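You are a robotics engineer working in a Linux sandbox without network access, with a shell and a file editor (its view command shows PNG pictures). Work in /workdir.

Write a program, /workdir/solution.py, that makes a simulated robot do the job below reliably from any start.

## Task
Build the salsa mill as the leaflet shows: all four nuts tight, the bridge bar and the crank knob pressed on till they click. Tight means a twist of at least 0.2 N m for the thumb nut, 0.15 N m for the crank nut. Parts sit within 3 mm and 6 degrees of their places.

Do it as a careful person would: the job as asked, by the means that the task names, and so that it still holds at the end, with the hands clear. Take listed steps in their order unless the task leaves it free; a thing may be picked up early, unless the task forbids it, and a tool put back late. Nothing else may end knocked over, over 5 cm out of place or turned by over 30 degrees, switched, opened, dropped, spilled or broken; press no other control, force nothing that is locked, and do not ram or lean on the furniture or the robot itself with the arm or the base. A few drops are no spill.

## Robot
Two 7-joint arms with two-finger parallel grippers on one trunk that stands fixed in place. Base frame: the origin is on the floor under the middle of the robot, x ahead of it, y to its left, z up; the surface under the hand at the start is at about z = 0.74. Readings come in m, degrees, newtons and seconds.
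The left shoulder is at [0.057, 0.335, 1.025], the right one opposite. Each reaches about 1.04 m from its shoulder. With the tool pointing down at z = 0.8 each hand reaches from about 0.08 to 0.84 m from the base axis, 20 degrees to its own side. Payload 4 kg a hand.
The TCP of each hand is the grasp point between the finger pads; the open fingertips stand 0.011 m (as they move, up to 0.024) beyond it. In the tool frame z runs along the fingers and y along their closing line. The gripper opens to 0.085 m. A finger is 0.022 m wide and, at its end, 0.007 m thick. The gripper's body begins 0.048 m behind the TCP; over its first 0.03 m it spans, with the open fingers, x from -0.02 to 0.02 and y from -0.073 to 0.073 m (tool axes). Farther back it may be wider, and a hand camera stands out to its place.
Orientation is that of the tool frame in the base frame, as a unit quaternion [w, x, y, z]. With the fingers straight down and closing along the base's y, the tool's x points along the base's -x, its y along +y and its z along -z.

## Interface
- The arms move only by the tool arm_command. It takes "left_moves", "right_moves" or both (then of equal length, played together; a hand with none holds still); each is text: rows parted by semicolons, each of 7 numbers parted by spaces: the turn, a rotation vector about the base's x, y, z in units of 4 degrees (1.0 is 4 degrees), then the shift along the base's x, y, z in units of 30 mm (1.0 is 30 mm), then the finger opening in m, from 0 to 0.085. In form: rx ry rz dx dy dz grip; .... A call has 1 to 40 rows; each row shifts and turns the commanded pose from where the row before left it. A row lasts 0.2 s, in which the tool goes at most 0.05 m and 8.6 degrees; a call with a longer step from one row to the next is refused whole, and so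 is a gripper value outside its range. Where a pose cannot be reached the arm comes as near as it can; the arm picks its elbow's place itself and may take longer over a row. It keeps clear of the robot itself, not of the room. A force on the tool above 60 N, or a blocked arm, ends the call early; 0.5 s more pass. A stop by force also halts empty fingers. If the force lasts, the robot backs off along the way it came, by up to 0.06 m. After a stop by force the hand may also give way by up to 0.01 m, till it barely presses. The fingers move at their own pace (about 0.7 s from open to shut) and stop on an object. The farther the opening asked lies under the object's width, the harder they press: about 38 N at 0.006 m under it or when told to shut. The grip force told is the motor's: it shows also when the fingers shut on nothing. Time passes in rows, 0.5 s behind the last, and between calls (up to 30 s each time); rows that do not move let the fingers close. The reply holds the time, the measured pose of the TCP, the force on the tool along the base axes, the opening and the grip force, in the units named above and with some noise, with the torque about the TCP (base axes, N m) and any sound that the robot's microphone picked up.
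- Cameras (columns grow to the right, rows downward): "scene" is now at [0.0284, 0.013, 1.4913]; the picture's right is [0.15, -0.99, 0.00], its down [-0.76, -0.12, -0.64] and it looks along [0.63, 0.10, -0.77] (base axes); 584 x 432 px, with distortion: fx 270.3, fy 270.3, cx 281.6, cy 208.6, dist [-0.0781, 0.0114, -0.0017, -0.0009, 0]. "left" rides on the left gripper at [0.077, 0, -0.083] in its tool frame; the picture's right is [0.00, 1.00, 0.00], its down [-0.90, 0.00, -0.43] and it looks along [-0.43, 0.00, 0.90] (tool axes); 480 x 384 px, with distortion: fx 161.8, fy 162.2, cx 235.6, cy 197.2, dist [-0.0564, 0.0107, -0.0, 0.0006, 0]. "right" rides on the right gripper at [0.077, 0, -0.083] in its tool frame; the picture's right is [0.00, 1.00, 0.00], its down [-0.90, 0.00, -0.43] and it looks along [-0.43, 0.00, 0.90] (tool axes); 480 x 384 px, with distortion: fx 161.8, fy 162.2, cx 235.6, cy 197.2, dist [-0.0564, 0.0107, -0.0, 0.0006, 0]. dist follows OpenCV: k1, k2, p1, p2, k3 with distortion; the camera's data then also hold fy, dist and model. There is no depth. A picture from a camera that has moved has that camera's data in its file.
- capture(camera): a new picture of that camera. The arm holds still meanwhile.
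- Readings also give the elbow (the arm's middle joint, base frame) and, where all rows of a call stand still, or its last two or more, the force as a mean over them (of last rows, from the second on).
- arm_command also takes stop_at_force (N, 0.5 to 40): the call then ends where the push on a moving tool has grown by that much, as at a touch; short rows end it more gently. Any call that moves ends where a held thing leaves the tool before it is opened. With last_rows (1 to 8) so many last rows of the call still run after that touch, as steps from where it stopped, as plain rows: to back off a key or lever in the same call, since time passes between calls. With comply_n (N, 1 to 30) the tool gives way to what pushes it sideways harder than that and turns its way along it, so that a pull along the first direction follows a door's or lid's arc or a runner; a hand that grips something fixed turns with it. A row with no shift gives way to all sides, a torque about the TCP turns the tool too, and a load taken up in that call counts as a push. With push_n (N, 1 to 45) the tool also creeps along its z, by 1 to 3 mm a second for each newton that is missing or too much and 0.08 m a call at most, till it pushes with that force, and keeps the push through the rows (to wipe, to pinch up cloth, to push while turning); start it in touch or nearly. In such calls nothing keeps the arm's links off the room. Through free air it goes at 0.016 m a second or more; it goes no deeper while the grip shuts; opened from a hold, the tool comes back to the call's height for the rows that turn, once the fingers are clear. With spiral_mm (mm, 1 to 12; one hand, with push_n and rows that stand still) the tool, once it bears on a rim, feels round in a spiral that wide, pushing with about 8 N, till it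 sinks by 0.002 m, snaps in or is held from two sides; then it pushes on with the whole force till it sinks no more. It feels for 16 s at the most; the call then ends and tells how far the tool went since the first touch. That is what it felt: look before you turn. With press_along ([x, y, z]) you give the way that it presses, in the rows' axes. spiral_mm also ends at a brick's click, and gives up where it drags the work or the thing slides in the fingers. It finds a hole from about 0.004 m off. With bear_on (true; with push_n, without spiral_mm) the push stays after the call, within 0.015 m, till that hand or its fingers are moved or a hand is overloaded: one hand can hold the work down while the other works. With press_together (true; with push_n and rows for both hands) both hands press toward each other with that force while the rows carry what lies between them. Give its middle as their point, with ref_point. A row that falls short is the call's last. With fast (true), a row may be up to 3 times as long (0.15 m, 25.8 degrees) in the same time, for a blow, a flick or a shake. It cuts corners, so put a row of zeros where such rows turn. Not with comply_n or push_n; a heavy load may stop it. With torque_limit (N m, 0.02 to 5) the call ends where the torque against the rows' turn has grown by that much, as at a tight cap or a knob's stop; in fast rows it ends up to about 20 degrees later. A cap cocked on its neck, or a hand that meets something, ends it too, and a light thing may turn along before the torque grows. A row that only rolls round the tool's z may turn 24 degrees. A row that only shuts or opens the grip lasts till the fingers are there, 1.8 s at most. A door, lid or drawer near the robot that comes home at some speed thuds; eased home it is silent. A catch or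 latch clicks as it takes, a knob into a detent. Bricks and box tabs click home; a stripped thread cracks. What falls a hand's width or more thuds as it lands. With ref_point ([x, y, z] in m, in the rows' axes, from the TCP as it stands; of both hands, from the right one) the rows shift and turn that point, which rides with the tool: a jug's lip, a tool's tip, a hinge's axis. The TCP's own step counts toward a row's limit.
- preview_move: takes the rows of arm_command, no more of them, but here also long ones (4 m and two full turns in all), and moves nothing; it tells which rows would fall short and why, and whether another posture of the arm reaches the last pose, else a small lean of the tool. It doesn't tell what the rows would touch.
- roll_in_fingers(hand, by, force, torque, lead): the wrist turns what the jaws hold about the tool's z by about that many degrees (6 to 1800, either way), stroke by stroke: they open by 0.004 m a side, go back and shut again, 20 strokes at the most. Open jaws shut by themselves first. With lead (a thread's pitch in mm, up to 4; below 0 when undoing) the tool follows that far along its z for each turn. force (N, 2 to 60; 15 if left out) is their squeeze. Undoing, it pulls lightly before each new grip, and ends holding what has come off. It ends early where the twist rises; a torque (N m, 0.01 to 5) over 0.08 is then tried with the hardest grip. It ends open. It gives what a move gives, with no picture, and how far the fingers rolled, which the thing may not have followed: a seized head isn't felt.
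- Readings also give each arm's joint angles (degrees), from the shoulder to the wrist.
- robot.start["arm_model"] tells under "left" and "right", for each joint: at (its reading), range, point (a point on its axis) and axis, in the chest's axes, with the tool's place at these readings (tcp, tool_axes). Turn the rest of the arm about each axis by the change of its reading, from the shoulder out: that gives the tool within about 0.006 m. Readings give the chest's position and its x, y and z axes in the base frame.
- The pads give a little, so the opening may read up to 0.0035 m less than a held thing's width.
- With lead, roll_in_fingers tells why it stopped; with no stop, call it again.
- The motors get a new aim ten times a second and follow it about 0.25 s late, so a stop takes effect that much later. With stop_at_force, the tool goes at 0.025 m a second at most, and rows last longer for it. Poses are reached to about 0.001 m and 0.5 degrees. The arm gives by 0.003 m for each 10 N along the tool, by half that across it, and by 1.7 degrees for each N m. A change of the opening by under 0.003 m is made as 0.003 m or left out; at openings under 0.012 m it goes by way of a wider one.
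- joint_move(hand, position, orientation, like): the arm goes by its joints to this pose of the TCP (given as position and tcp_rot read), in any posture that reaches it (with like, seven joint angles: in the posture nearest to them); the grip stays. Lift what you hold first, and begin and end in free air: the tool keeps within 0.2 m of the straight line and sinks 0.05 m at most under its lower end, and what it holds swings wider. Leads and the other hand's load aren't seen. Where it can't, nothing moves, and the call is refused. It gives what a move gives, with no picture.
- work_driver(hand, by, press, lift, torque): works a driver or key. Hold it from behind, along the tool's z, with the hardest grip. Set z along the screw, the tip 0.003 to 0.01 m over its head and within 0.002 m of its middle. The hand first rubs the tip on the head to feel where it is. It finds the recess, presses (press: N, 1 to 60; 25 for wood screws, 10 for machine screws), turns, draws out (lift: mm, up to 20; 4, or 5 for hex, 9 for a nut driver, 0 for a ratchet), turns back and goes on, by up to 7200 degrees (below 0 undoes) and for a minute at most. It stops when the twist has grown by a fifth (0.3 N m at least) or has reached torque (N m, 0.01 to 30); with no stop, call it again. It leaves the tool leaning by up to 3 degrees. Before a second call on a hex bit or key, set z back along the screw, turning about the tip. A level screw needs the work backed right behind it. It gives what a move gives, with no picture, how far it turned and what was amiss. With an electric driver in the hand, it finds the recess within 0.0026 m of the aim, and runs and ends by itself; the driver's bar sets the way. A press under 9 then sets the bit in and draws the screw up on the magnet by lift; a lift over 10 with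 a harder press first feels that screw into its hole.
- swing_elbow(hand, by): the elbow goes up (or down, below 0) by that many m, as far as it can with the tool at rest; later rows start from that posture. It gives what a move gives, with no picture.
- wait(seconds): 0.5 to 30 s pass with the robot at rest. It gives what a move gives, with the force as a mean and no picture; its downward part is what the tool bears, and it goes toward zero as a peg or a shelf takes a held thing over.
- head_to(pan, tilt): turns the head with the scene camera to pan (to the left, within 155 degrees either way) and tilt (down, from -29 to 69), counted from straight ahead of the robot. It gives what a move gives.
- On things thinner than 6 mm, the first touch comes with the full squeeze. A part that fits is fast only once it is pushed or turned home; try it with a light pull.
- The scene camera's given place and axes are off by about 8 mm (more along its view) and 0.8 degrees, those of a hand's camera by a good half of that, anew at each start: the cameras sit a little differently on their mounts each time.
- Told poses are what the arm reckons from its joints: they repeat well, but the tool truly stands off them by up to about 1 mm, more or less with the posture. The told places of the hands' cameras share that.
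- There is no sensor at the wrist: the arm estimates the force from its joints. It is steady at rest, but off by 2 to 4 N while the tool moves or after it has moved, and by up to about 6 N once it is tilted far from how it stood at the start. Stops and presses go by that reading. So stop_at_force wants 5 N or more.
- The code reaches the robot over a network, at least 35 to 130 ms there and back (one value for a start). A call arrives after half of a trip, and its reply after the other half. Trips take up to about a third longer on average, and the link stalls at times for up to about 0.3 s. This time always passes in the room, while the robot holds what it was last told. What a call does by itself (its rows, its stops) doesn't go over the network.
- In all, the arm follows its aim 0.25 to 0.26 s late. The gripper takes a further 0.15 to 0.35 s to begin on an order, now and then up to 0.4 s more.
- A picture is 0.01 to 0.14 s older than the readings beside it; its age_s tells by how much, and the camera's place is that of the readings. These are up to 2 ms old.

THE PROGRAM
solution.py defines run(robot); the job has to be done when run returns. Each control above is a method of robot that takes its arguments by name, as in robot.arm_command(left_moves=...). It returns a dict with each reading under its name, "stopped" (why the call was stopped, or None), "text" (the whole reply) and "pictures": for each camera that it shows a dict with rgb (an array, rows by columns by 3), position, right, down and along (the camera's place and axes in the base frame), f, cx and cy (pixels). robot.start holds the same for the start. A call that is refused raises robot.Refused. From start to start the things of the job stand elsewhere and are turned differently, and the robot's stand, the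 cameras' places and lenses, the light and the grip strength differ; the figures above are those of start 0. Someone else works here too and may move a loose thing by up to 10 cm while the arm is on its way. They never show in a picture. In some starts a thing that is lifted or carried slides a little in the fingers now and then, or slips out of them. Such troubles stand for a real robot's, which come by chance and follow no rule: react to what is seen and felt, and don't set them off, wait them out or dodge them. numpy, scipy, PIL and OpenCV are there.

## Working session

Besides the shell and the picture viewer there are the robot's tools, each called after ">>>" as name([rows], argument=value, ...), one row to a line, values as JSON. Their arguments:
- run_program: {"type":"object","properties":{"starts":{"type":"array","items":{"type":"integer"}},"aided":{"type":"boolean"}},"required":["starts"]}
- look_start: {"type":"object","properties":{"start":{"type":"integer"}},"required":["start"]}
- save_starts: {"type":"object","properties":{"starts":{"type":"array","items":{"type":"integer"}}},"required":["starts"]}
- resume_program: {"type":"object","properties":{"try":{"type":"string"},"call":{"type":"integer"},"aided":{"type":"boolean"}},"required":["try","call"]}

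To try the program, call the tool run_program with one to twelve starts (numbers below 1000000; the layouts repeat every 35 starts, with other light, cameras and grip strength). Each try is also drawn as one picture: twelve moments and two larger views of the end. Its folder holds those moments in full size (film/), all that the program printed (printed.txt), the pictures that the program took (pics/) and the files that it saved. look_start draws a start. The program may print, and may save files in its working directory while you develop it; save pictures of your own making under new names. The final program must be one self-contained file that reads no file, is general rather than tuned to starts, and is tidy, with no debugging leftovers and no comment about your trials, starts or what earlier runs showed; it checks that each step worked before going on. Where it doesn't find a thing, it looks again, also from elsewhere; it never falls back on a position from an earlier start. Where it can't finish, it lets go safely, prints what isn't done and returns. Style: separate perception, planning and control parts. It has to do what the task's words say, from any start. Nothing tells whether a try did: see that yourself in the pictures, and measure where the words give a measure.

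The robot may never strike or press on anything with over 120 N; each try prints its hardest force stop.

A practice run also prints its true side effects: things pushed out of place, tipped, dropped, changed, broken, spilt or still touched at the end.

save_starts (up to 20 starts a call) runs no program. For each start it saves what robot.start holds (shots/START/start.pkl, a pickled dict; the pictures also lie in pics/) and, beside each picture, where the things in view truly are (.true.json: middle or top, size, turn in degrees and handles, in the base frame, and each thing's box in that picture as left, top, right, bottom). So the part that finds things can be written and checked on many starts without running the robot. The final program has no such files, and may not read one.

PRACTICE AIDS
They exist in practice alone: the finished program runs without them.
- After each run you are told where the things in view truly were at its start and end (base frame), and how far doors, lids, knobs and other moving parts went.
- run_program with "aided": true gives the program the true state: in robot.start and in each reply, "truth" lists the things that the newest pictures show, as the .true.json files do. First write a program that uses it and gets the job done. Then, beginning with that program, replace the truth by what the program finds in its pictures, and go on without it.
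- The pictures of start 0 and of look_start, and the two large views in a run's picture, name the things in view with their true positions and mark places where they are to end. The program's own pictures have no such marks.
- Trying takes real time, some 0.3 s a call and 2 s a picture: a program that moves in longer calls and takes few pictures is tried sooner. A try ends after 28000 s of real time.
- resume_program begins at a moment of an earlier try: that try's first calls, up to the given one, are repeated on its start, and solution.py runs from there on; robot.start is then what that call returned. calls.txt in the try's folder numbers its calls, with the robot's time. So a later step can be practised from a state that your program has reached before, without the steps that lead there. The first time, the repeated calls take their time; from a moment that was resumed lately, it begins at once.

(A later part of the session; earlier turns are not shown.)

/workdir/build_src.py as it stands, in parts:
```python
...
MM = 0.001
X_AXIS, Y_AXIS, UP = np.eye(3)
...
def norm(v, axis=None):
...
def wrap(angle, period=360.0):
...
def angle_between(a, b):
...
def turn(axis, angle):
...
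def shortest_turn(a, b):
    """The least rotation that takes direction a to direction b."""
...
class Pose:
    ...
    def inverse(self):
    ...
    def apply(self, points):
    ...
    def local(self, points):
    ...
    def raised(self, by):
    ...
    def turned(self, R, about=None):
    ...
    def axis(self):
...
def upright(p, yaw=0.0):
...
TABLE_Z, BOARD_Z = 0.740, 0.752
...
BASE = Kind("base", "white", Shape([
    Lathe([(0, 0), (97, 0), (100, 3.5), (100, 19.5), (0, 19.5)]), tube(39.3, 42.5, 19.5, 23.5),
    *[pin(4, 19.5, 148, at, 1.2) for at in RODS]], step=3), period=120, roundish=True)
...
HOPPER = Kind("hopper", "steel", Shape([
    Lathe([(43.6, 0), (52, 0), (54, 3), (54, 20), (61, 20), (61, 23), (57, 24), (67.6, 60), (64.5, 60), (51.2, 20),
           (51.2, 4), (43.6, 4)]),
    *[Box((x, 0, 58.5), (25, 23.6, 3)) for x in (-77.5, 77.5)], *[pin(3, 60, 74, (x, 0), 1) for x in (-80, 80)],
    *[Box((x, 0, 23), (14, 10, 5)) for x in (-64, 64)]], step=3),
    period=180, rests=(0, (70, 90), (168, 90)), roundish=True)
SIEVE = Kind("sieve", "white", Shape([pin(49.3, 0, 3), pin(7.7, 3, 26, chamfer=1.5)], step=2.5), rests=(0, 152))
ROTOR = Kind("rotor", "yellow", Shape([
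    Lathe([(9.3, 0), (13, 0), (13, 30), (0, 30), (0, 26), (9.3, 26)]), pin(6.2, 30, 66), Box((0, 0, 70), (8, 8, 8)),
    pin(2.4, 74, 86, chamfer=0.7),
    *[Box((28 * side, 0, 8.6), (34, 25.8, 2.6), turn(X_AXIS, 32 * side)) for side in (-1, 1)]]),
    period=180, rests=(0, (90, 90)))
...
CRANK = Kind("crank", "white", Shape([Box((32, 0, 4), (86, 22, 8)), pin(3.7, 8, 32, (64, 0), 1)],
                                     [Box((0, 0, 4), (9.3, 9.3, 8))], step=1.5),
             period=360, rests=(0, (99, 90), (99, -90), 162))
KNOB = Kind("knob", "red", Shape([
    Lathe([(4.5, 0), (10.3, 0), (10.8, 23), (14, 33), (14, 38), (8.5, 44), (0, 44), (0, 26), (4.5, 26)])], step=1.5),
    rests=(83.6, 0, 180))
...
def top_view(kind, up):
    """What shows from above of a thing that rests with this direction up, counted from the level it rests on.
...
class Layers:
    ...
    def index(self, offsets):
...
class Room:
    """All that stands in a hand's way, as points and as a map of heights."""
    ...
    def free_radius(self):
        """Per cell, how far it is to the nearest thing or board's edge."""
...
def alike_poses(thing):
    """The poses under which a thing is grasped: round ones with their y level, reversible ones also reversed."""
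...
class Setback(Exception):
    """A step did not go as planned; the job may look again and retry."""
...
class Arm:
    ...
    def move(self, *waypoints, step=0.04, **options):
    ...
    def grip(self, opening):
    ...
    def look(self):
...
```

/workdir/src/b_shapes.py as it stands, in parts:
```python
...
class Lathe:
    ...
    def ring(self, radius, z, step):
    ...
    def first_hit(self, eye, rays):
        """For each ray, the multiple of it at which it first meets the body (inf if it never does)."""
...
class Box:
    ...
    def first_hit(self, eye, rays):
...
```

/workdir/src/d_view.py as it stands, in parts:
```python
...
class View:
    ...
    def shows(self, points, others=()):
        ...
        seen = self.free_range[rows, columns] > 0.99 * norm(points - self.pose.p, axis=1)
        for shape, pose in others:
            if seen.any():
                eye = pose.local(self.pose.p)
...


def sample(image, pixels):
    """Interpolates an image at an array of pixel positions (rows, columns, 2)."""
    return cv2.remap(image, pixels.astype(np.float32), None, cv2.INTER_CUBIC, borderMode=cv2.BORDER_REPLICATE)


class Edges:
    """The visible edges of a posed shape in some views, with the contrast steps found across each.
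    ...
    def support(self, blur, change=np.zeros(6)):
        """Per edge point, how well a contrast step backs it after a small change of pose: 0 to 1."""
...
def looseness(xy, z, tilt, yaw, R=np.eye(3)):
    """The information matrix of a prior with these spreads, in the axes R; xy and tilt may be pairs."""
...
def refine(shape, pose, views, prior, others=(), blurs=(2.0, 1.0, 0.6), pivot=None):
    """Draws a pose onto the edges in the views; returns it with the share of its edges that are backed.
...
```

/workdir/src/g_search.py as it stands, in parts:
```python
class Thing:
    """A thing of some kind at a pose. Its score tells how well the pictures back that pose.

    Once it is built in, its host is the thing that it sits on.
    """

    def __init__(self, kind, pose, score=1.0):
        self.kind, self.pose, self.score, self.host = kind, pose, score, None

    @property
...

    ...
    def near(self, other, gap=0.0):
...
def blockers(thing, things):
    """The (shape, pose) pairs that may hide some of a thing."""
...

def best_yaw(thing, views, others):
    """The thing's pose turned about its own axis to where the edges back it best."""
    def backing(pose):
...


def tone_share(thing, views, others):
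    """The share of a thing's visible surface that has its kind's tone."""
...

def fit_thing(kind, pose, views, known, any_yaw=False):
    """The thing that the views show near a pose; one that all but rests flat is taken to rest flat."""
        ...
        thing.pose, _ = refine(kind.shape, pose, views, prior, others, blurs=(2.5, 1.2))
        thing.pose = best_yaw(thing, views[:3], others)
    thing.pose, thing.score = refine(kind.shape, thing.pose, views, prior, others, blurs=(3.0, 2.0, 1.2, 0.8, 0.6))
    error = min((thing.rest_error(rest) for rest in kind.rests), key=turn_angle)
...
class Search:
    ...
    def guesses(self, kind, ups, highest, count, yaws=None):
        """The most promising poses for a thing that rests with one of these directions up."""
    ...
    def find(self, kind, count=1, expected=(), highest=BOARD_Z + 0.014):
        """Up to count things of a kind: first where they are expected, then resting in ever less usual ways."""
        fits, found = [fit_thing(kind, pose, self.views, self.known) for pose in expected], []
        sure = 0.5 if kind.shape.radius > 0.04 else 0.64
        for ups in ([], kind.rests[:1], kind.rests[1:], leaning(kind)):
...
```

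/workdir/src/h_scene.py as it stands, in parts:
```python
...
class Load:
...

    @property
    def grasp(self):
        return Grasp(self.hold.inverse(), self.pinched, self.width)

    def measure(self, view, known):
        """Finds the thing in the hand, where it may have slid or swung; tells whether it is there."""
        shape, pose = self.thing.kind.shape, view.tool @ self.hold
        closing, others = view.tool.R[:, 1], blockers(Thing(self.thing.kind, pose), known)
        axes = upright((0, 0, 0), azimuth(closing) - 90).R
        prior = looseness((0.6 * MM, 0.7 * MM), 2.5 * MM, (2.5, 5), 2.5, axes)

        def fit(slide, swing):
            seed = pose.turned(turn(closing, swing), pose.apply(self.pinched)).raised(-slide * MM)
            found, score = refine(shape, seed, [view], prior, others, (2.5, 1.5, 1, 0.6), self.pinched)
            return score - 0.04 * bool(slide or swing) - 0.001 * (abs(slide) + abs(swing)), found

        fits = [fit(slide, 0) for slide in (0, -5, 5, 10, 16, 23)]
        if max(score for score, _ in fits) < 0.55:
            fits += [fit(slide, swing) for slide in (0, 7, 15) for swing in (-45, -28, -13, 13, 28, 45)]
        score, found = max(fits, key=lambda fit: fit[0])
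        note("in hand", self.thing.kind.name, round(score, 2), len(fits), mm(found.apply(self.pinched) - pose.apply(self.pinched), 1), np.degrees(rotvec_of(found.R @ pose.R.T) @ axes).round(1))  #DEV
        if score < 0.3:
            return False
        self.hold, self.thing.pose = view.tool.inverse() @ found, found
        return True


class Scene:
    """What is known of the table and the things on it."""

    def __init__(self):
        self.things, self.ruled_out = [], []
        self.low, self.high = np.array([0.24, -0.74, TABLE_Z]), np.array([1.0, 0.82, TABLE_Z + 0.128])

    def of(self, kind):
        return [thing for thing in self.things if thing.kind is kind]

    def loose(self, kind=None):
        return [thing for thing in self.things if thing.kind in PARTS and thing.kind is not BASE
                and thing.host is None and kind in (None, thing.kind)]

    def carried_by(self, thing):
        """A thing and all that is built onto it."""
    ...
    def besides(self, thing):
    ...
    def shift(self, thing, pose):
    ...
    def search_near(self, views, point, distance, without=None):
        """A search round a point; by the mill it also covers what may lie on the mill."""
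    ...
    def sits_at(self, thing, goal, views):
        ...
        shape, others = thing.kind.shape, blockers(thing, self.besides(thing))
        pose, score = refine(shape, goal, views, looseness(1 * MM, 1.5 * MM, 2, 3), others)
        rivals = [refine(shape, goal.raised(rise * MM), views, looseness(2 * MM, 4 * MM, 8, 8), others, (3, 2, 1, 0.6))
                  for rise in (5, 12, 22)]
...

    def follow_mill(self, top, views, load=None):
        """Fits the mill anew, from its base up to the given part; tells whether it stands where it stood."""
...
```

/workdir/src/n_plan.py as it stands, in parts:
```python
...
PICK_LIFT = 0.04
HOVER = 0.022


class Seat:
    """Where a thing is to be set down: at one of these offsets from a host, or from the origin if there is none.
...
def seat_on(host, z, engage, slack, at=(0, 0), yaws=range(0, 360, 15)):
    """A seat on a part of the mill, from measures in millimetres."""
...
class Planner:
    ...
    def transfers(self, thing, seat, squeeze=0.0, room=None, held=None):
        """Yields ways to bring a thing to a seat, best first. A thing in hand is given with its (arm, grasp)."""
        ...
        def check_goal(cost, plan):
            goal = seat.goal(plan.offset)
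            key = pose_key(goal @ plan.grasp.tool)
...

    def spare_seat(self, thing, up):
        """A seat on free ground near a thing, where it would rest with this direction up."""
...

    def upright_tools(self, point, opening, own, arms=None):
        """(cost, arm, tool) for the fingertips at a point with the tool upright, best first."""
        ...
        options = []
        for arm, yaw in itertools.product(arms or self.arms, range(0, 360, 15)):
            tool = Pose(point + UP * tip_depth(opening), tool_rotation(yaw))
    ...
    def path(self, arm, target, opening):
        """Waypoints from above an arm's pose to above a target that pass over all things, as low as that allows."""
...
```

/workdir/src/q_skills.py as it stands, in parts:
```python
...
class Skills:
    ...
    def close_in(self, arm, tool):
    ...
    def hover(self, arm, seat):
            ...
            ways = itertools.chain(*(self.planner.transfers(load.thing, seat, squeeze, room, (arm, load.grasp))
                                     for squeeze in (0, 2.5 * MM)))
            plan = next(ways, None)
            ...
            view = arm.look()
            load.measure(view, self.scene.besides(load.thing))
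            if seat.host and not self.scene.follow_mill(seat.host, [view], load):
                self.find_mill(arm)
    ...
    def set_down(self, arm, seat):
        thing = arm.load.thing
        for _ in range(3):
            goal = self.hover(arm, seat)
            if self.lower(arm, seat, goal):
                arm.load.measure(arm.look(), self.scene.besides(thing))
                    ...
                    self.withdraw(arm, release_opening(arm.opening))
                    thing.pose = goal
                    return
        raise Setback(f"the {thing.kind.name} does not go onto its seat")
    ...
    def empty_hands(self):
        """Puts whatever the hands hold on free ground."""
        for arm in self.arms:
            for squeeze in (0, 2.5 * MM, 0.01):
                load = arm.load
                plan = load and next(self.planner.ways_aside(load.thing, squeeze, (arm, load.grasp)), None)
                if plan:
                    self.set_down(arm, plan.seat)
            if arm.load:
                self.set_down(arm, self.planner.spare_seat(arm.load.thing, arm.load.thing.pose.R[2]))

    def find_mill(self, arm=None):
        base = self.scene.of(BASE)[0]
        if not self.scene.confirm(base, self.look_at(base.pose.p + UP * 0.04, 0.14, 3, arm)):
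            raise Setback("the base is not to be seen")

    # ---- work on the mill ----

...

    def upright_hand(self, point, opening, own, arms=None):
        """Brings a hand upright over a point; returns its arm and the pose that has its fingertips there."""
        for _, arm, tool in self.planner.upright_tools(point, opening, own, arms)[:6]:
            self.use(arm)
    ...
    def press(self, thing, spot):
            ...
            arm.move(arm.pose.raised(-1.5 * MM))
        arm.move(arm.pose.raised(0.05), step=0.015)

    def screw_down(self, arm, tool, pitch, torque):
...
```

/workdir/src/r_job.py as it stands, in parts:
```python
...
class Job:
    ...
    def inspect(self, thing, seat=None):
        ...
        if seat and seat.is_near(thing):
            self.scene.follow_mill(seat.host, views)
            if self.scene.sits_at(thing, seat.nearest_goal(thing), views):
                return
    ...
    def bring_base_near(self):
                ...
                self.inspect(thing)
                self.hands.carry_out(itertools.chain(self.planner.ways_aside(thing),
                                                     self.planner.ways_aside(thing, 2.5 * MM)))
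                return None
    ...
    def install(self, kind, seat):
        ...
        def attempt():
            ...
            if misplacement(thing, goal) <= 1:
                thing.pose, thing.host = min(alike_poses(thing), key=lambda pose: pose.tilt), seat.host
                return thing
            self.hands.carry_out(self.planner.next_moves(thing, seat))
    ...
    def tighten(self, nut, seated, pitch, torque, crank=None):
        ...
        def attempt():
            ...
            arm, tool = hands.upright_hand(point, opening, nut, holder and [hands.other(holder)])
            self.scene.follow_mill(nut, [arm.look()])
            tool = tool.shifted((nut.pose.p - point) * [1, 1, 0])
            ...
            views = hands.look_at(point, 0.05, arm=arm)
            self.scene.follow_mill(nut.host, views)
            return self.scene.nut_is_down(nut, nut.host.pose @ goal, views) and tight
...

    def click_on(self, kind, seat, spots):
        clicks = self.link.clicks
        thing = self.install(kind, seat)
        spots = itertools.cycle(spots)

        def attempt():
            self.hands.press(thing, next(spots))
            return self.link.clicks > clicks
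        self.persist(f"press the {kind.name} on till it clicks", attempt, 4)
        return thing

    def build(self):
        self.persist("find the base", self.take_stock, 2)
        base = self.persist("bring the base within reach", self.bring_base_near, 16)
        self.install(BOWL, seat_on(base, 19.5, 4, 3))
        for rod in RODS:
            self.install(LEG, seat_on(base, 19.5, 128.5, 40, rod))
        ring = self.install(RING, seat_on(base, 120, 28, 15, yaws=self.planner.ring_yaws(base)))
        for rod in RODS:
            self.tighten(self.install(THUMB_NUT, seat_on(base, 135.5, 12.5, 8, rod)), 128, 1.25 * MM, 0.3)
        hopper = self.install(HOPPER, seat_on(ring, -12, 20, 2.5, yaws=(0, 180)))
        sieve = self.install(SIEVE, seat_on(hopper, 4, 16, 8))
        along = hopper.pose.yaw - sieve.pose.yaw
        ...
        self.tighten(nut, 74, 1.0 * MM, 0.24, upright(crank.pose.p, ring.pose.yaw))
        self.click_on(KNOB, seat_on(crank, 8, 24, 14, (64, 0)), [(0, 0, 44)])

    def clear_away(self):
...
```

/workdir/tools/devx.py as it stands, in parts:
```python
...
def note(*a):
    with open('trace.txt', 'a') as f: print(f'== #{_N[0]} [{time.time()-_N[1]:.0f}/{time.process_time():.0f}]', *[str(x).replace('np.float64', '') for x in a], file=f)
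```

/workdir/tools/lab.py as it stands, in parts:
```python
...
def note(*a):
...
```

View /workdir/view/m.png

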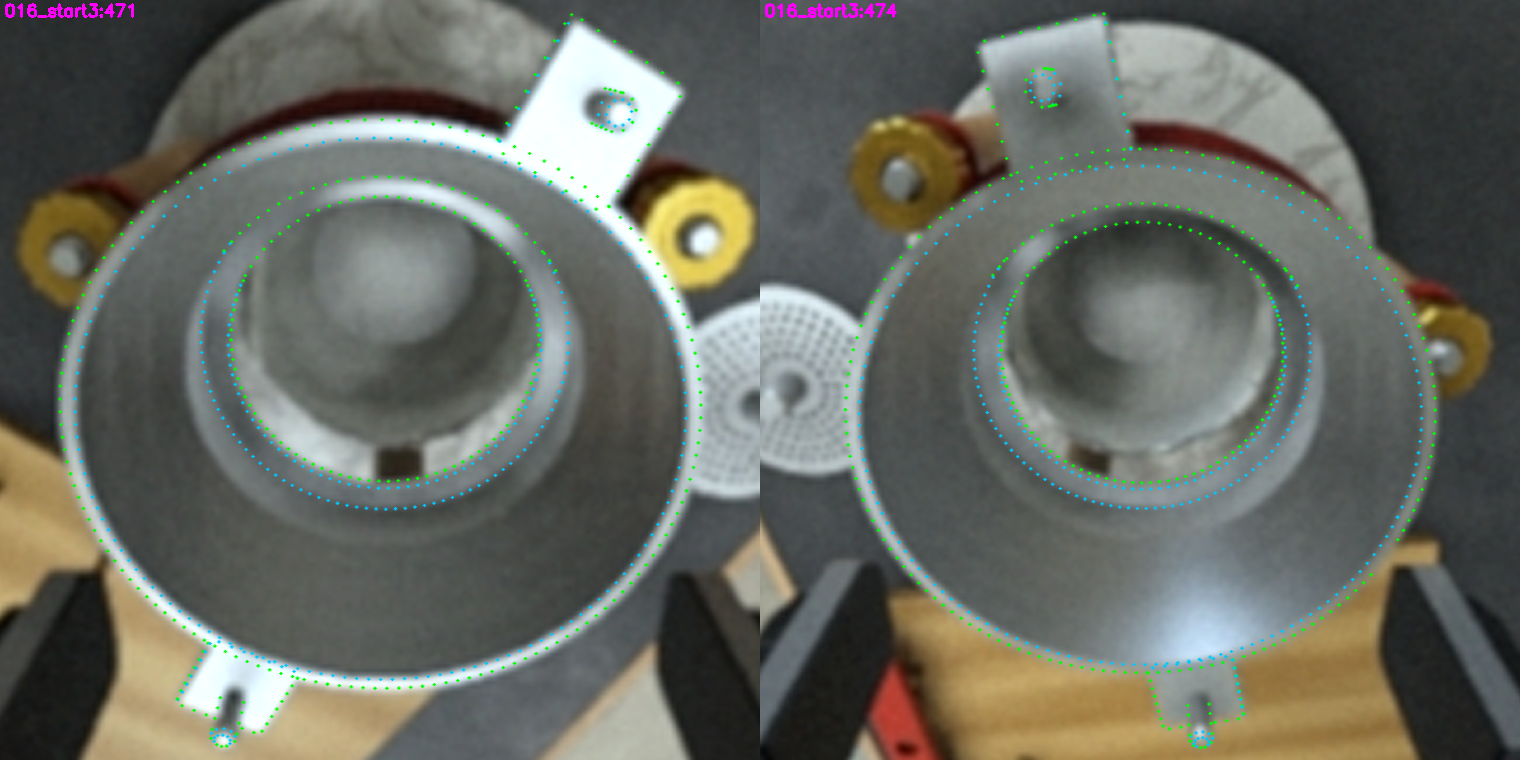

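```bash
cd /workdir; grep -E "^==|roll|push" runs/016_start2/trace.txt | sed -E "s/ q=\[[^]]*\]//; s/np.float64//g" | cut -c1-170 | grep -vE "in hand|still there|find |'strokes: 5'" | awk '/hopper/{f=1} f' | sed -n '3,75p'
```

```text
== #434 [1584/48]   mill base 0.89 (-1.4 0.4 -1.6) -0.0 0.2
== #434 [1585/48]   mill ring 0.67 (-0.3 -1.2 -0.2) -0.4 0.6
== #437 [1592/48] lowered False (0.8 0.1 0.6)
== #439 [1596/49] before release (0.9 0.2 0.7) 0.0
== #449 [1611/49]   mill base 0.82 (1.4 -0.8 0.8) 0.2 0.2
== #449 [1611/49]   mill ring 0.56 (-0.6 0.5 0.0) 0.1 0.7
== #449 [1612/49] sits hopper 0.58 (0.5 0.6 0.3) 0.0 [(0.58, '(1 1 0)'), (0.58, '(1 1 0)'), (0.26, '(1 0 19)')]
== #449 [1612/49] inspected hopper (443 91 849) off (0.5 0.6 0.3) 0.2 0.24
== #457 [1622/50] inspected sieve (460 -372 751) off (16.8 -462.7 -101.6) 12.5 135.46
== #457 [1623/51] plan sieve right seat 1.0 lean [12, 0] open (29)
== #472 [1648/52]   mill base 0.9 (-1.3 0.1 -0.5) -0.3 0.1
== #472 [1648/52]   mill ring 0.8 (0.8 -0.4 -0.0) -0.2 0.5
== #472 [1648/52]   mill hopper 0.63 (-0.2 0.5 0.3) 0.8 0.9
== #475 [1655/52] lowered False (0.1 0.5 -0.2)
== #477 [1661/52] before release (0.1 0.2 -0.8) 0.0
== #488 [1683/53]   mill base 0.86 (1.4 -0.0 -0.2) -0.0 0.2
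== #488 [1683/53]   mill ring 0.61 (-1.1 1.1 -0.0) -0.2 0.6
== #488 [1683/53]   mill hopper 0.35 (-0.7 -0.2 -0.1) 0.1 1.0
== #488 [1683/53] sits sieve 0.45 (0.6 -1.2 2.5) 0.0 [(0.48, '(2 -1 8)'), (0.47, '(2 -1 8)'), (0.36, '(3 -1 21)')]
== #488 [1683/53] inspected sieve (442 91 855) off (0.6 -1.2 2.5) 2.2 0.85
== #496 [1698/53] inspected rotor (542 -254 752) off (99.4 -345.3 -105.7) 0.0 108.12
== #496 [1699/54] plan rotor right seat 1.0 lean [0, 2] open (26)
== #512 [1726/55]   mill base 0.71 (-1.2 -0.2 0.1) -0.1 0.2
== #512 [1726/55]   mill ring 0.53 (-0.2 -1.6 0.0) -0.3 0.6
== #512 [1726/55]   mill hopper 0.24 (-0.8 0.2 0.2) 0.1 1.1
== #512 [1726/55]   mill sieve 0.57 (-1.5 -0.0 0.0) 0.1 2.3
== #515 [1746/55] lowered True (-0.2 0.6 5.8)
== #517 [1752/55] before release (-1.5 2.0 -2.8) 0.0
== #527 [1772/56]   mill base 0.65 (1.6 0.3 -0.1) 0.3 0.2
== #527 [1772/56]   mill ring 0.29 (-2.3 0.6 -0.2) 0.6 0.6
== #527 [1772/56]   mill hopper 0.22 (-0.9 -0.5 0.1) -1.0 1.0
== #527 [1772/56]   mill sieve 0.34 (-0.9 -0.5 0.0) 0.2 0.6
== #527 [1773/56] sits rotor 0.25 (-2.5 -2.0 -1.0) 0.0 [(0.32, '(-5 -1 6)'), (0.37, '(-5 -2 10)'), (0.29, '(-5 -3 22)')]
== #527 [1774/57] inspected rotor (439 89 856) off (-1.4 -0.3 -0.8) 7.2 0.47
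== #535 [1789/57] inspected spring (734 -315 739) off (295.7 -401.7 -138.7) 0.0 147.93
== #535 [1793/61] plan spring right aside 0.2 lean [0, 0] open (34)
== #552 [1820/61] lowered False (0.3 -0.2 -2.1)
== #554 [1822/61] before release (-0.2 -0.0 -2.0) 3.2
== #562 [1833/61] inspected spring (600 -417 740) off (162.4 -503.7 -138.6) 0.0 156.32
== #562 [1835/64] plan spring right aside 0.1 lean [0, 0] open (34)
== #579 [1859/65] lowered False (0.6 0.3 -0.9)
== #581 [1861/65] before release (0.5 0.1 -1.0) 0.9
== #589 [1873/65] inspected spring (498 -419 740) off (59.8 -505.7 -138.2) 0.0 150.77
== #589 [1875/68] plan spring right aside 0.1 lean [0, 0] open (34)
== #606 [1898/68] lowered False (0.1 0.2 -0.5)
== #608 [1900/68] before release (0.0 0.1 -0.4) 0.9
== #616 [1911/68] inspected spring (499 -418 740) off (61.2 -504.5 -138.4) 0.0 150.48
== #616 [1914/71] plan spring right aside 0.1 lean [0, 0] open (34)
== #633 [1934/71] lowered False (0.4 0.7 -1.3)
== #635 [1936/71] before release (0.9 0.7 -1.5) 0.9
== #643 [1944/72] inspected spring (498 -419 740) off (60.0 -505.5 -138.1) 0.0 150.69
== #643 [1947/74] plan spring right aside 0.1 lean [0, 0] open (34)
== #660 [1964/75] lowered False (0.8 0.1 -0.2)
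== #662 [1966/75] before release (0.8 0.1 0.1) 0.9
== #670 [1974/75] inspected spring (599 -418 740) off (161.6 -504.4 -138.0) 0.0 156.38
== #670 [1978/78] plan spring right aside 0.1 lean [0, 0] open (34)
== #687 [1999/79] lowered False (0.6 0.1 -0.9)
== #689 [2000/79] before release (0.4 0.4 -1.3) 0.8
== #697 [2009/79] inspected spring (498 -419 740) off (59.8 -506.0 -138.6) 0.0 150.88
== #697 [2012/82] plan spring right aside 0.1 lean [0, 0] open (34)
== #714 [2030/82] lowered False (0.3 -0.7 -1.2)
== #716 [2031/82] before release (0.1 -0.9 -1.2) 1.0
== #724 [2041/82] inspected spring (499 -419 740) off (61.2 -505.9 -138.5) 0.0 150.87
== #724 [2044/85] plan spring right aside 0.1 lean [0, 0] open (34)
== #741 [2069/86] lowered False (-0.1 0.3 -0.2)
== #743 [2071/86] before release (-0.2 0.1 -0.5) 0.8
== #751 [2080/86] inspected spring (598 -417 740) off (160.1 -504.0 -138.7) 0.0 156.21
== #751 [2083/89] plan spring right aside 0.1 lean [0, 0] open (34)
== #768 [2102/89] lowered False (-0.0 0.1 -0.6)
== #770 [2103/89] before release (0.2 0.3 -0.7) 0.8
== #778 [2112/90] inspected spring (497 -419 740) off (59.4 -506.0 -138.2) 0.0 150.83
== #778 [2115/92] plan spring right aside 0.1 lean [0, 0] open (34)
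== #795 [2135/93] lowered False (0.5 0.2 -0.1)
```

```bash
cd /workdir; python3 - <<'EOF'
def sub(p,a,b,cnt=1):
    s=open(p).read(); assert a in s,(p,a[:60]); open(p,'w').write(s.replace(a,b) if cnt==0 else s.replace(a,b,cnt))
def between(p,a,b,new):
    s=open(p).read(); i=s.index(a); j=s.index(b,i) if b else len(s); open(p,'w').write(s[:i]+new+s[j:])

open('src/b_shapes.py','a').write('''

def unhidden(eye, points, others):
    """Which points an eye sees past some (shape, pose) pairs."""
    seen = np.ones(len(points), bool)
    for shape, pose in others:
        if seen.any():
            local_eye = pose.local(eye)
            seen[seen] = shape.first_hit(local_eye, pose.local(points[seen]) - local_eye) > 0.99
    return seen


class Assembly:
    """Posed shapes taken as one rigid shape, in the frame of the first."""

    def __init__(self, parts):
        frame = parts[0][1].inverse()
        self.parts = [(shape, frame @ pose) for shape, pose in parts]
        self.middle = parts[0][0].middle

    def edges(self, eye):
        found = []
        for part in self.parts:
            shape, pose = part
            points, tangents, normals, outline = shape.edges(pose.local(eye))
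            points = pose.apply(points)
            seen = unhidden(eye, points, [other for other in self.parts if other is not part])
            found.append((points[seen], tangents[seen] @ pose.R.T, normals[seen] @ pose.R.T, outline[seen]))
        return map(np.concatenate, zip(*found))
''')
between('src/d_view.py','''        for shape, pose in others:
            if seen.any():''','''

def sample(''','''        seen[seen] = unhidden(self.pose.p, points[seen], others)
        return seen
''')
between('src/g_search.py','def best_yaw(','def tone_share','''def backing(shape, pose, views, others):
    """How well the views back a rough pose."""
    edges = Edges(shape, pose, views, 4, others)
    return edges.support(1.5).mean() if edges.count else 0


''')
sub('src/g_search.py','''        thing.pose = best_yaw(thing, views[:3], others)
''','''        thing.pose = max((thing.pose @ upright((0, 0, 0), yaw) for yaw in np.arange(0, kind.period, 5)),
                         key=lambda turned: backing(kind.shape, turned, views[:3], others))
''')
sub('src/g_search.py','''    Once it is built in, its host is the thing that it sits on.
''','''    Once it is built in, its host is the thing that it sits on; `clicked` tells whether it has snapped onto that.
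''')
sub('src/g_search.py','''self.kind, self.pose, self.score, self.host = kind, pose, score, None
''','''self.kind, self.pose, self.score = kind, pose, score
        self.host, self.clicked = None, False
''')
sub('src/g_search.py','''        fits, found = [fit_thing(kind, pose, self.views, self.known) for pose in expected], []
''','''        fits = [fit_thing(kind, pose, self.views, self.known, any_yaw)
                for pose in expected for any_yaw in {False, kind.roundish}]
''')
sub('src/h_scene.py','''        pose, score = refine(shape, goal, views, looseness(1 * MM, 1.5 * MM, 2, 3), others)
''','''        pose, score = refine(shape, goal, views, looseness(1.5 * MM, 1.5 * MM, 2, 3), others, (2.5, 1.5, 1, 0.6))
''')
between('src/h_scene.py','    def follow_mill(',None,'''    @property
    def base(self):
        return self.of(BASE)[0]

    def mill_shape(self):
        return Assembly([(part.kind.shape, part.pose) for part in self.carried_by(self.base)])

    def follow_mill(self, views, seed=None):
        """Fits the mill as a whole, standing on the table; tells whether it is about where it was thought to be."""
        base = self.base
        seed = seed or upright([*base.pose.p[:2], TABLE_Z], base.pose.yaw)
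        others = [(thing.kind.shape, thing.pose) for thing in self.loose() if thing.near(base, 0.15)]
        pose, score = refine(self.mill_shape(), seed, views, looseness(3 * MM, 0.5 * MM, 0.001, 2), others, (3, 2, 1, 0.6))
        note("  mill", round(score, 2), mm(pose.p - base.pose.p, 1), round(wrap(pose.yaw - base.pose.yaw), 1), mm(pose.p, 1))  #DEV
        if score > 0.45:
            self.shift(base, pose)
        return score > 0.45

    def find_mill(self, views):
        """Finds the mill again after it has been shifted and turned."""
        base, shape = self.base, self.mill_shape()
        search = self.search_near(views, base.middle, 0.23, base)
        places = [base.pose] + search.guesses(BASE, [UP], TABLE_Z + 2 * MM, 2)
        seeds = [upright([*place.p[:2], TABLE_Z], base.pose.yaw + yaw) for place in places for yaw in range(-60, 60, 4)]
        return self.follow_mill(views, max(seeds, key=lambda seed: backing(shape, seed, views[:2], ())))

    def follow_part(self, part, views):
        """Fits a part of the mill within the play that its seat leaves it."""
        tilt, yaw = {ROTOR: (0.01, 4), CRANK: (2, 4)}.get(part.kind, (0.01, 0.5))
        pose, score = refine(part.kind.shape, part.pose, views, looseness(0.6 * MM, 0.01 * MM, tilt, yaw),
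                             blockers(part, self.things), (2.5, 1.5, 1, 0.6), pivot=np.zeros(3))
        note("  part", part.kind.name, round(score, 2), mm(pose.p - part.pose.p, 1), round(wrap(pose.yaw - part.pose.yaw), 1), round(pose.tilt, 1))  #DEV
        if score > 0.5 and norm(pose.p - part.pose.p) < 3 * MM:
            self.shift(part, pose)

    def follow_seat(self, host, views):
        """Fits the mill, and then those of its parts that may have moved on it under or beside a host."""
        if not self.follow_mill(views):
            return False
        for part in self.carried_by(self.base):
            if part.kind in (ROTOR, CRANK) or part is host and part.kind in (HOPPER, SIEVE):
                self.follow_part(part, views)
        return True

    def build_in(self, thing, host, goal):
        """Notes that a thing sits on a host: where it was seen, but at the goal's height and as upright."""
        seen = min(alike_poses(thing), key=lambda pose: pose.tilt)
        thing.pose, thing.host = seen.turned(shortest_turn(seen.axis, goal.axis)).raised(goal.p[2] - seen.p[2]), host
''')
# planner: regrasps with follow-up
p='src/n_plan.py'
between(p,'    def spare_seat(self','    def upright_tools','''    def spare_seat(self, thing, up, toward=None):
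        """A seat on free ground near a thing, or on its way to a point, where it rests with this direction up."""
        room, radius = self.room(thing), thing.kind.shape.radius
        resting, outline = top_view(thing.kind, tuple(up))[:2]
        x, y = np.moveaxis(room.places, 2, 0)
        margin = np.min([x - self.scene.low[0], y - self.scene.low[1], self.scene.high[1] - y], axis=0)
        free = np.min([room.free_radius(), margin - 0.015,
                       *[norm(room.places - point[:2], axis=2) - 0.125 for point in self.keep_clear]], axis=0)
        cost = (norm(room.places - (thing.middle if toward is None else (thing.middle + toward) / 2)[:2], axis=2)
                + 2 * np.maximum(np.abs(x - 0.52) - 0.08, 0) + 5 * np.maximum(radius + 0.035 - free, 0)
                + np.where(free > norm(outline[:, :2], axis=1).max() + 0.006, 0, np.inf))
        offsets = []
        for _ in range(3):
            cell = np.unravel_index(np.argmin(cost), cost.shape)
            if np.isfinite(cost[cell]):
                offsets += [upright([*room.places[cell], room.floor[cell]], yaw) @ resting for yaw in range(0, 360, 30)]
            cost[norm(room.places - room.places[cell], axis=2) < 0.1] = np.inf
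        return Seat(None, offsets)

    def spare_seats(self, thing, toward=None):
        """Seats to put a thing aside on: upright, or on its side if it is far from upright now."""
        sideways = [up for up in thing.kind.rests if abs(up[2]) < 0.2 and thing.pose.axis[2] < 0.5]
        return (self.spare_seat(thing, up, toward) for up in [UP] + sideways[:1])

    def ways_aside(self, thing, held=None):
        """Yields ways to put a thing on free ground; at last also those that brush past other things."""
        for squeeze in SQUEEZES:
            for seat in self.spare_seats(thing):
                yield from itertools.islice(self.transfers(thing, seat, squeeze, held=held), 4)

    def regrasps(self, thing, seat, squeeze):
        """Moves to free ground from where a thing is easier to bring to its seat; they bear the cost of both."""
        room, plans = self.room(thing), []
        for spare in self.spare_seats(thing, seat.goal(seat.offsets[0]).p):
            goals = []
            for plan in itertools.islice(self.transfers(thing, spare, squeeze, room), 200):
                goal = spare.goal(plan.offset)
                if len(goals) < 5 and all(norm(goal.p - other.p) > 0.05 or angle_between(goal.axis, other.axis) > 50
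                                          for other in goals):
                    goals.append(goal)
                    onward = next(self.transfers(Thing(thing.kind, goal), seat, squeeze, room), None)
                    if onward or goal.tilt < thing.pose.tilt - 30:
                        plan.cost += 2.5 + (onward.cost if onward else 8)
                        plans.append(plan)
        return plans

    def next_moves(self, thing, seat):
        """Yields moves that bring a thing nearer to its seat, best first.

        They go straight to the seat, or to a spare place to grasp it anew, or clear a neighbour out of the way.
        """
        for squeeze in SQUEEZES:
            direct = list(itertools.islice(self.transfers(thing, seat, squeeze), 6))
            yield from (plan for plan in direct if plan.cost < 5)
            yield from sorted([plan for plan in direct if plan.cost >= 5] + self.regrasps(thing, seat, squeeze),
                              key=lambda plan: plan.cost)
            for other in self.scene.loose():
                if other is not thing and other.near(thing, 0.04) and not squeeze:
                    room = Room([third for third in self.scene.things if third not in (thing, other)])
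                    if any(next(self.transfers(thing, place, room=room), None)
                           for place in (seat, *self.spare_seats(thing))):
                        self.keep_clear.append(thing.middle)
                        yield from self.ways_aside(other)

''')
sub(p,'HOVER = 0.022\n','HOVER = 0.022\nSQUEEZES = (0.0, 2.5 * MM)  # how far the hand may be planned to push past things\n')
sub(p,'''    def upright_tools(self, point, opening, own, arms=None):''','''    def upright_tools(self, point, opening, own, arms=None, yaws=None):''')
sub(p,'''itertools.product(arms or self.arms, range(0, 360, 15))''','''itertools.product(arms or self.arms, yaws or range(0, 360, 15))''')
p='src/q_skills.py'
sub(p,'for squeeze in (0, 2.5 * MM)))','for squeeze in SQUEEZES))')
between(p,'''            load.measure(view, self.scene.besides(load.thing))
            if seat.host''','''            goal = seat.goal(plan.offset)''','''            if not load.measure(view, self.scene.besides(load.thing)) and seat.host:
                continue
            if seat.host and not self.scene.follow_seat(seat.host, [view]):
                self.find_mill(arm)
                continue
''')
sub(p,'''        thing = arm.load.thing
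        for _ in range(3):
            goal''','''        thing = arm.load.thing
        for _ in range(3):
            clicks = self.link.clicks
            goal''')
sub(p,'''                    thing.pose = goal
''','''                    thing.pose, thing.clicked = goal, self.link.clicks > clicks
''')
between(p,'''        for arm in self.arms:
            for squeeze in (0, 2.5''','''    # ---- work on''','''        for arm in self.arms:
            if arm.load:
                thing = arm.load.thing
                plan = next(self.planner.ways_aside(thing, (arm, arm.load.grasp)), None)
                self.set_down(arm, plan.seat if plan else self.planner.spare_seat(thing, thing.pose.R[2]))

    def find_mill(self, arm=None):
        if not self.scene.find_mill(self.look_at(self.scene.base.pose.p + UP * 0.04, 0.14, 3, arm)):
            raise Setback("the base is not to be seen")

''')
sub(p,'def upright_hand(self, point, opening, own, arms=None):','def upright_hand(self, point, opening, own, arms=None, yaws=None):')
sub(p,'upright_tools(point, opening, own, arms)','upright_tools(point, opening, own, arms, yaws)')
sub(p,'''        arm.move(arm.pose.raised(0.05), step=0.015)
''','''        thing.clicked = self.link.clicks > clicks
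        arm.move(arm.pose.raised(0.05), step=0.015)

    def swing_crank(self, crank, knob, yaw):
        """Turns the crank toward a yaw by closing the fingers loosely round its knob."""
        goal = upright(crank.pose.p, crank.pose.yaw + np.clip(wrap(yaw - crank.pose.yaw), -12, 12))
        arm, tool = self.upright_hand(goal.apply(np.array([64, 0, 34]) * MM), 0.07, knob, yaws=(goal.yaw, goal.yaw + 180))
        self.close_in(arm, tool)
        arm.grip(0.029)
        self.scene.shift(crank, crank.pose.turned(turn(UP, goal.yaw - crank.pose.yaw)))
        self.withdraw(arm, 0.05)
''')
p='src/r_job.py'
sub(p,'''            self.scene.follow_mill(seat.host, views)
''','''            if not self.scene.follow_seat(seat.host, views):
                self.hands.find_mill()
                raise Setback("the mill has moved")
''')
sub(p,'''        base = self.scene.of(BASE)[0]
''','''        base = self.scene.base
''')
sub(p,'''itertools.chain(self.planner.ways_aside(thing),
                                                     self.planner.ways_aside(thing, 2.5 * MM)))''','self.planner.ways_aside(thing))')
sub(p,'''                thing.pose, thing.host = min(alike_poses(thing), key=lambda pose: pose.tilt), seat.host
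''','''                self.scene.build_in(thing, seat.host, goal)
''')
sub(p,'self.scene.follow_mill(nut, [arm.look()])','self.scene.follow_seat(nut.host, [arm.look()])')
sub(p,'self.scene.follow_mill(nut.host, views)','self.scene.follow_seat(nut.host, views)')
between(p,'    def click_on','    def build(','''    def click_on(self, kind, seat, spots):
        thing, spots = self.install(kind, seat), itertools.cycle(spots)

        def attempt():
            if not thing.clicked:
                self.hands.press(thing, next(spots))
            return thing.clicked
        self.persist(f"press the {kind.name} on till it clicks", attempt, 4)
        return thing

    def align(self, crank, knob, ring):
        """Sees that the crank points along the ring, as on the leaflet, and turns it there if it does not."""
        def attempt():
            self.scene.follow_seat(crank, self.hands.look_at(crank.middle, 0.08))
            note("crank yaw", round(wrap(crank.pose.yaw - ring.pose.yaw), 1))  #DEV
            if abs(wrap(crank.pose.yaw - ring.pose.yaw)) < 3.5:
                return True
            self.hands.swing_crank(crank, knob, ring.pose.yaw)
            return False
        self.persist("turn the crank as the leaflet shows it", attempt, 5)

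''')
sub(p,'''        self.click_on(KNOB, seat_on(crank, 8, 24, 14, (64, 0)), [(0, 0, 44)])
''','''        knob = self.click_on(KNOB, seat_on(crank, 8, 24, 14, (64, 0)), [(0, 0, 44)])
        self.align(crank, knob, ring)
''')
sub(p,'seat_on(base, 19.5, 4, 3)','seat_on(base, 20, 4, 3)'); sub(p,'seat_on(base, 19.5, 128.5,','seat_on(base, 20, 128,')
EOF
cat > /tmp/a.py <<'EOF'
import sys,time; sys.path.insert(0,'/workdir/tools')
from lab import *
def rebuild(S,yaw_from):
    pass
for run,seq in (('016_start3',[(83,86,89),(111,),(145,),(251,),(285,),(341,),(353,356),(459,),(471,474)]),('016_start2',[(434,),(446,449),(472,),(485,488)])):
  for ns in seq:
    try: X=[LS(run,n) for n in ns]
    except Exception as e: print(ns,'missing'); continue
    S=X[-1][1]; V=[x[0] for x in X]; t=time.time(); print(run,ns,V[0].arm,len(S.carried_by(S.base)),end=' ')
    if len(ns)==3: S.find_mill(V)
    else: S.follow_mill(V)
    print(f'   {time.time()-t:.1f}s')
EOF
python3 /tmp/a.py | paste - -
```

```text
016_start3 (83, 86, 89) left 1   mill 0.7 (9.4 4.1 1.3) 7.1 (573.6 16.1 740.2)	   1.5s
016_start3 (111,) left 1   mill 0.72 (0.2 0.1 0.2) 3.2 (573.4 15.8 739.8)	   0.1s
016_start3 (145,) left 2   mill 0.65 (0.3 0.4 0.4) 1.9 (573.6 16.0 740.3)	   0.1s
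016_start3 (251,) left 5   mill 0.62 (0.1 -0.5 0.4) -0.0 (573.8 15.6 740.0)	   0.1s
016_start3 (285,) left 6   mill 0.59 (-0.2 -0.5 -0.3) -0.1 (573.8 15.4 740.0)	   0.1s
016_start3 (341,) left 7   mill 0.64 (0.0 -0.5 0.1) 0.2 (573.6 15.6 740.2)	   0.2s
016_start3 (353, 356) right 7   mill 0.63 (-0.1 -0.4 -0.3) -0.7 (573.8 15.4 739.7)	   0.3s
016_start3 (459,) right 9   mill 0.71 (-0.1 -0.2 -1.6) -0.1 (573.6 16.3 738.8)	   0.2s
016_start3 (471, 474) left 9   mill 0.56 (-0.7 0.6 0.3) 0.0 (572.9 16.6 739.2)	   0.4s
016_start2 (434,) right 9   mill 0.66 (-1.8 -0.1 -2.1) -0.4 (441.4 91.3 738.4)	   0.2s
016_start2 (446, 449) left 9   mill 0.55 (1.1 -0.5 1.2) -0.1 (442.8 91.3 740.0)	   0.3s
016_start2 (472,) right 10   mill 0.62 (-0.7 -0.1 -0.1) -0.2 (442.5 91.0 739.6)	   0.2s
016_start2 (485, 488) left 10   mill 0.44 (0.5 0.7 0.8) -0.3 (442.3 91.9 739.9)	   0.4s
```

```bash
cd /workdir; cat > /tmp/a.py <<'EOF'
import sys,time; sys.path.insert(0,'/workdir/tools')
from lab import *
X=[LS('016_start2',n) for n in (485,488)]; S=X[-1][1]; V=[x[0] for x in X]
for t in S.carried_by(S.base): print(t.kind.name, mm(S.base.pose.local(t.pose.p),1), round(t.pose.tilt,1))
S.follow_mill(V)
for t in S.carried_by(S.base)+S.of(SIEVE):
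    e=Edges(t.kind.shape,t.pose,V,3,blockers(t,S.things)); print(t.kind.name,e.count,e.count and e.support(.7).mean().round(2), refine(t.kind.shape,t.pose,V,looseness(.002,.002,1,1),blockers(t,S.things))[1])
items=[(t.kind.shape,t.pose) for t in S.of(HOPPER)+[t for t in S.carried_by(S.base)+S.of(SIEVE) if t.kind is not HOPPER]]
show([overlay(v,items,760,1.2) for v in V],2)
EOF
rm -f view/m.png; python3 /tmp/a.py
```

```text
base (0.0 0.0 0.0) 0.1
ring (-0.7 -0.2 120.7) 0.6
hopper (0.4 -0.5 109.3) 0.8
bowl (0.1 -0.8 20.7) 0.5
leg (69.6 -40.9 20.9) 0.3
leg (-0.7 79.2 20.1) 0.4
leg (-70.1 -39.9 19.9) 0.5
thumb nut (69.3 -40.1 127.0) 1.0
thumb nut (0.2 79.3 127.0) 1.3
thumb nut (-69.5 -40.5 128.3) 0.7
  mill 0.44 (0.5 0.7 0.8) -0.3 (442.3 91.9 739.9)
base 148 0.54 0.8653812078616713
ring 72 0.51 0.624792536673171
hopper 897 0.37 0.37978871506647927
bowl 0 0 0.0
leg 1 0.91 0.0
leg 0 0 0.0
leg 0 0 0.0
thumb nut 84 0.34 0.775175149905141
thumb nut 0 0 0.0
thumb nut 84 0.53 0.7302591315493566
sieve 318 0.55 0.5627194491991993
```

View /workdir/view/m.png

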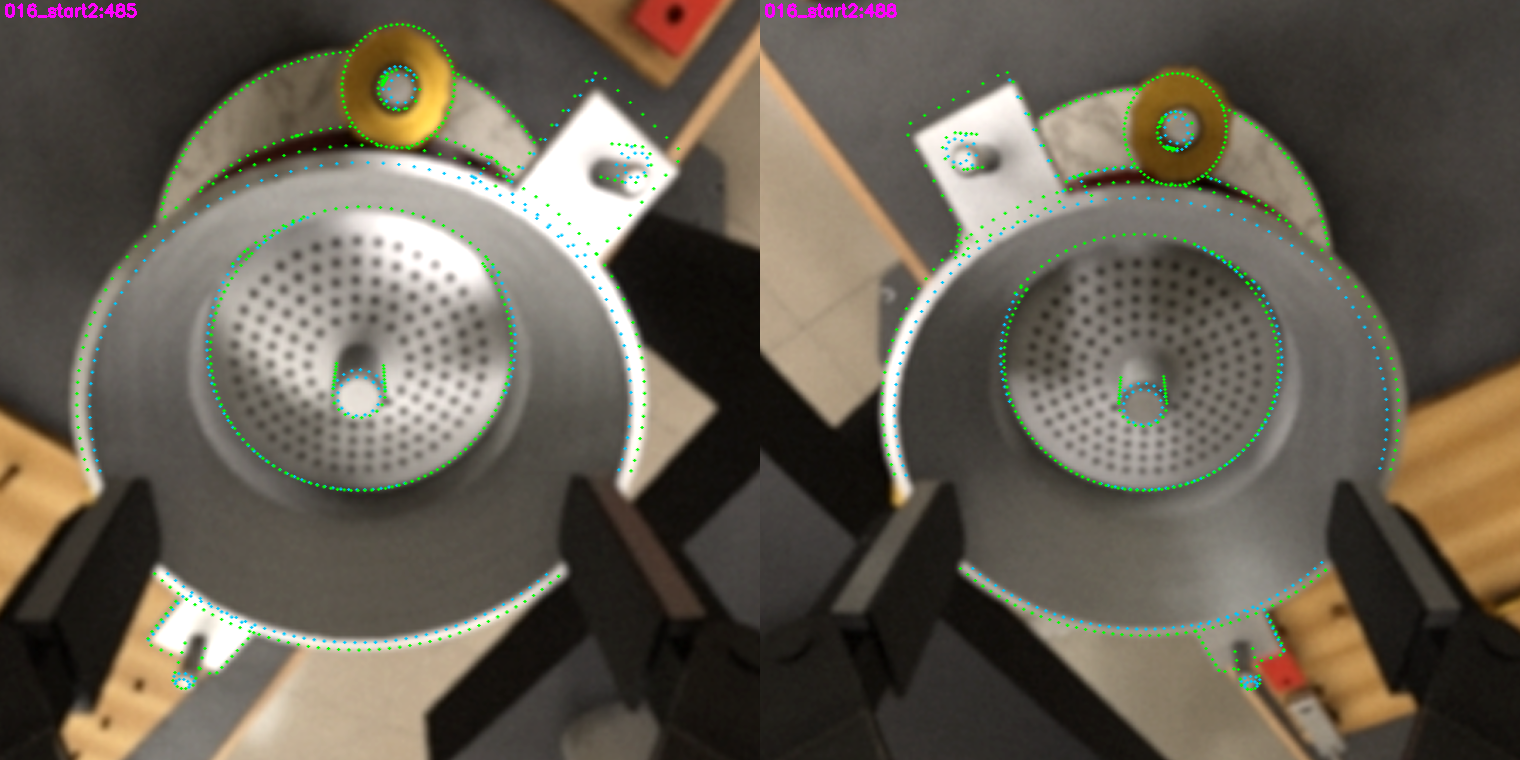

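```bash
cd /workdir && ls && wc -l src/*.py && cat tools/mk.sh && ls runs | tail -5
```

```text
__pycache__
build_src.py
exp.py
pics
runs
shots
solution.py
src
start0
tools
view
   130 src/a_geometry.py
   195 src/b_shapes.py
   114 src/c_models.py
   178 src/d_view.py
    60 src/e_calibrate.py
   151 src/f_layers.py
   172 src/g_search.py
   213 src/h_scene.py
    81 src/k_reach.py
    78 src/l_room.py
    84 src/m_grasps.py
   334 src/n_plan.py
   134 src/p_arm.py
   259 src/q_skills.py
   205 src/r_job.py
  2388 total
#!/bin/bash
# mk.sh          -> final build;   mk.sh dev [extras] -> with tracing
cd /workdir
if [ "$1" == dev ]; then shift; cat src/*.py tools/devx.py "$@" > solution.py; else cat src/*.py | grep -v '#DEV$' > solution.py; fi
python3 -m py_compile solution.py && echo built
015_start5
015_start6
015_start7
016_start2
016_start3
```

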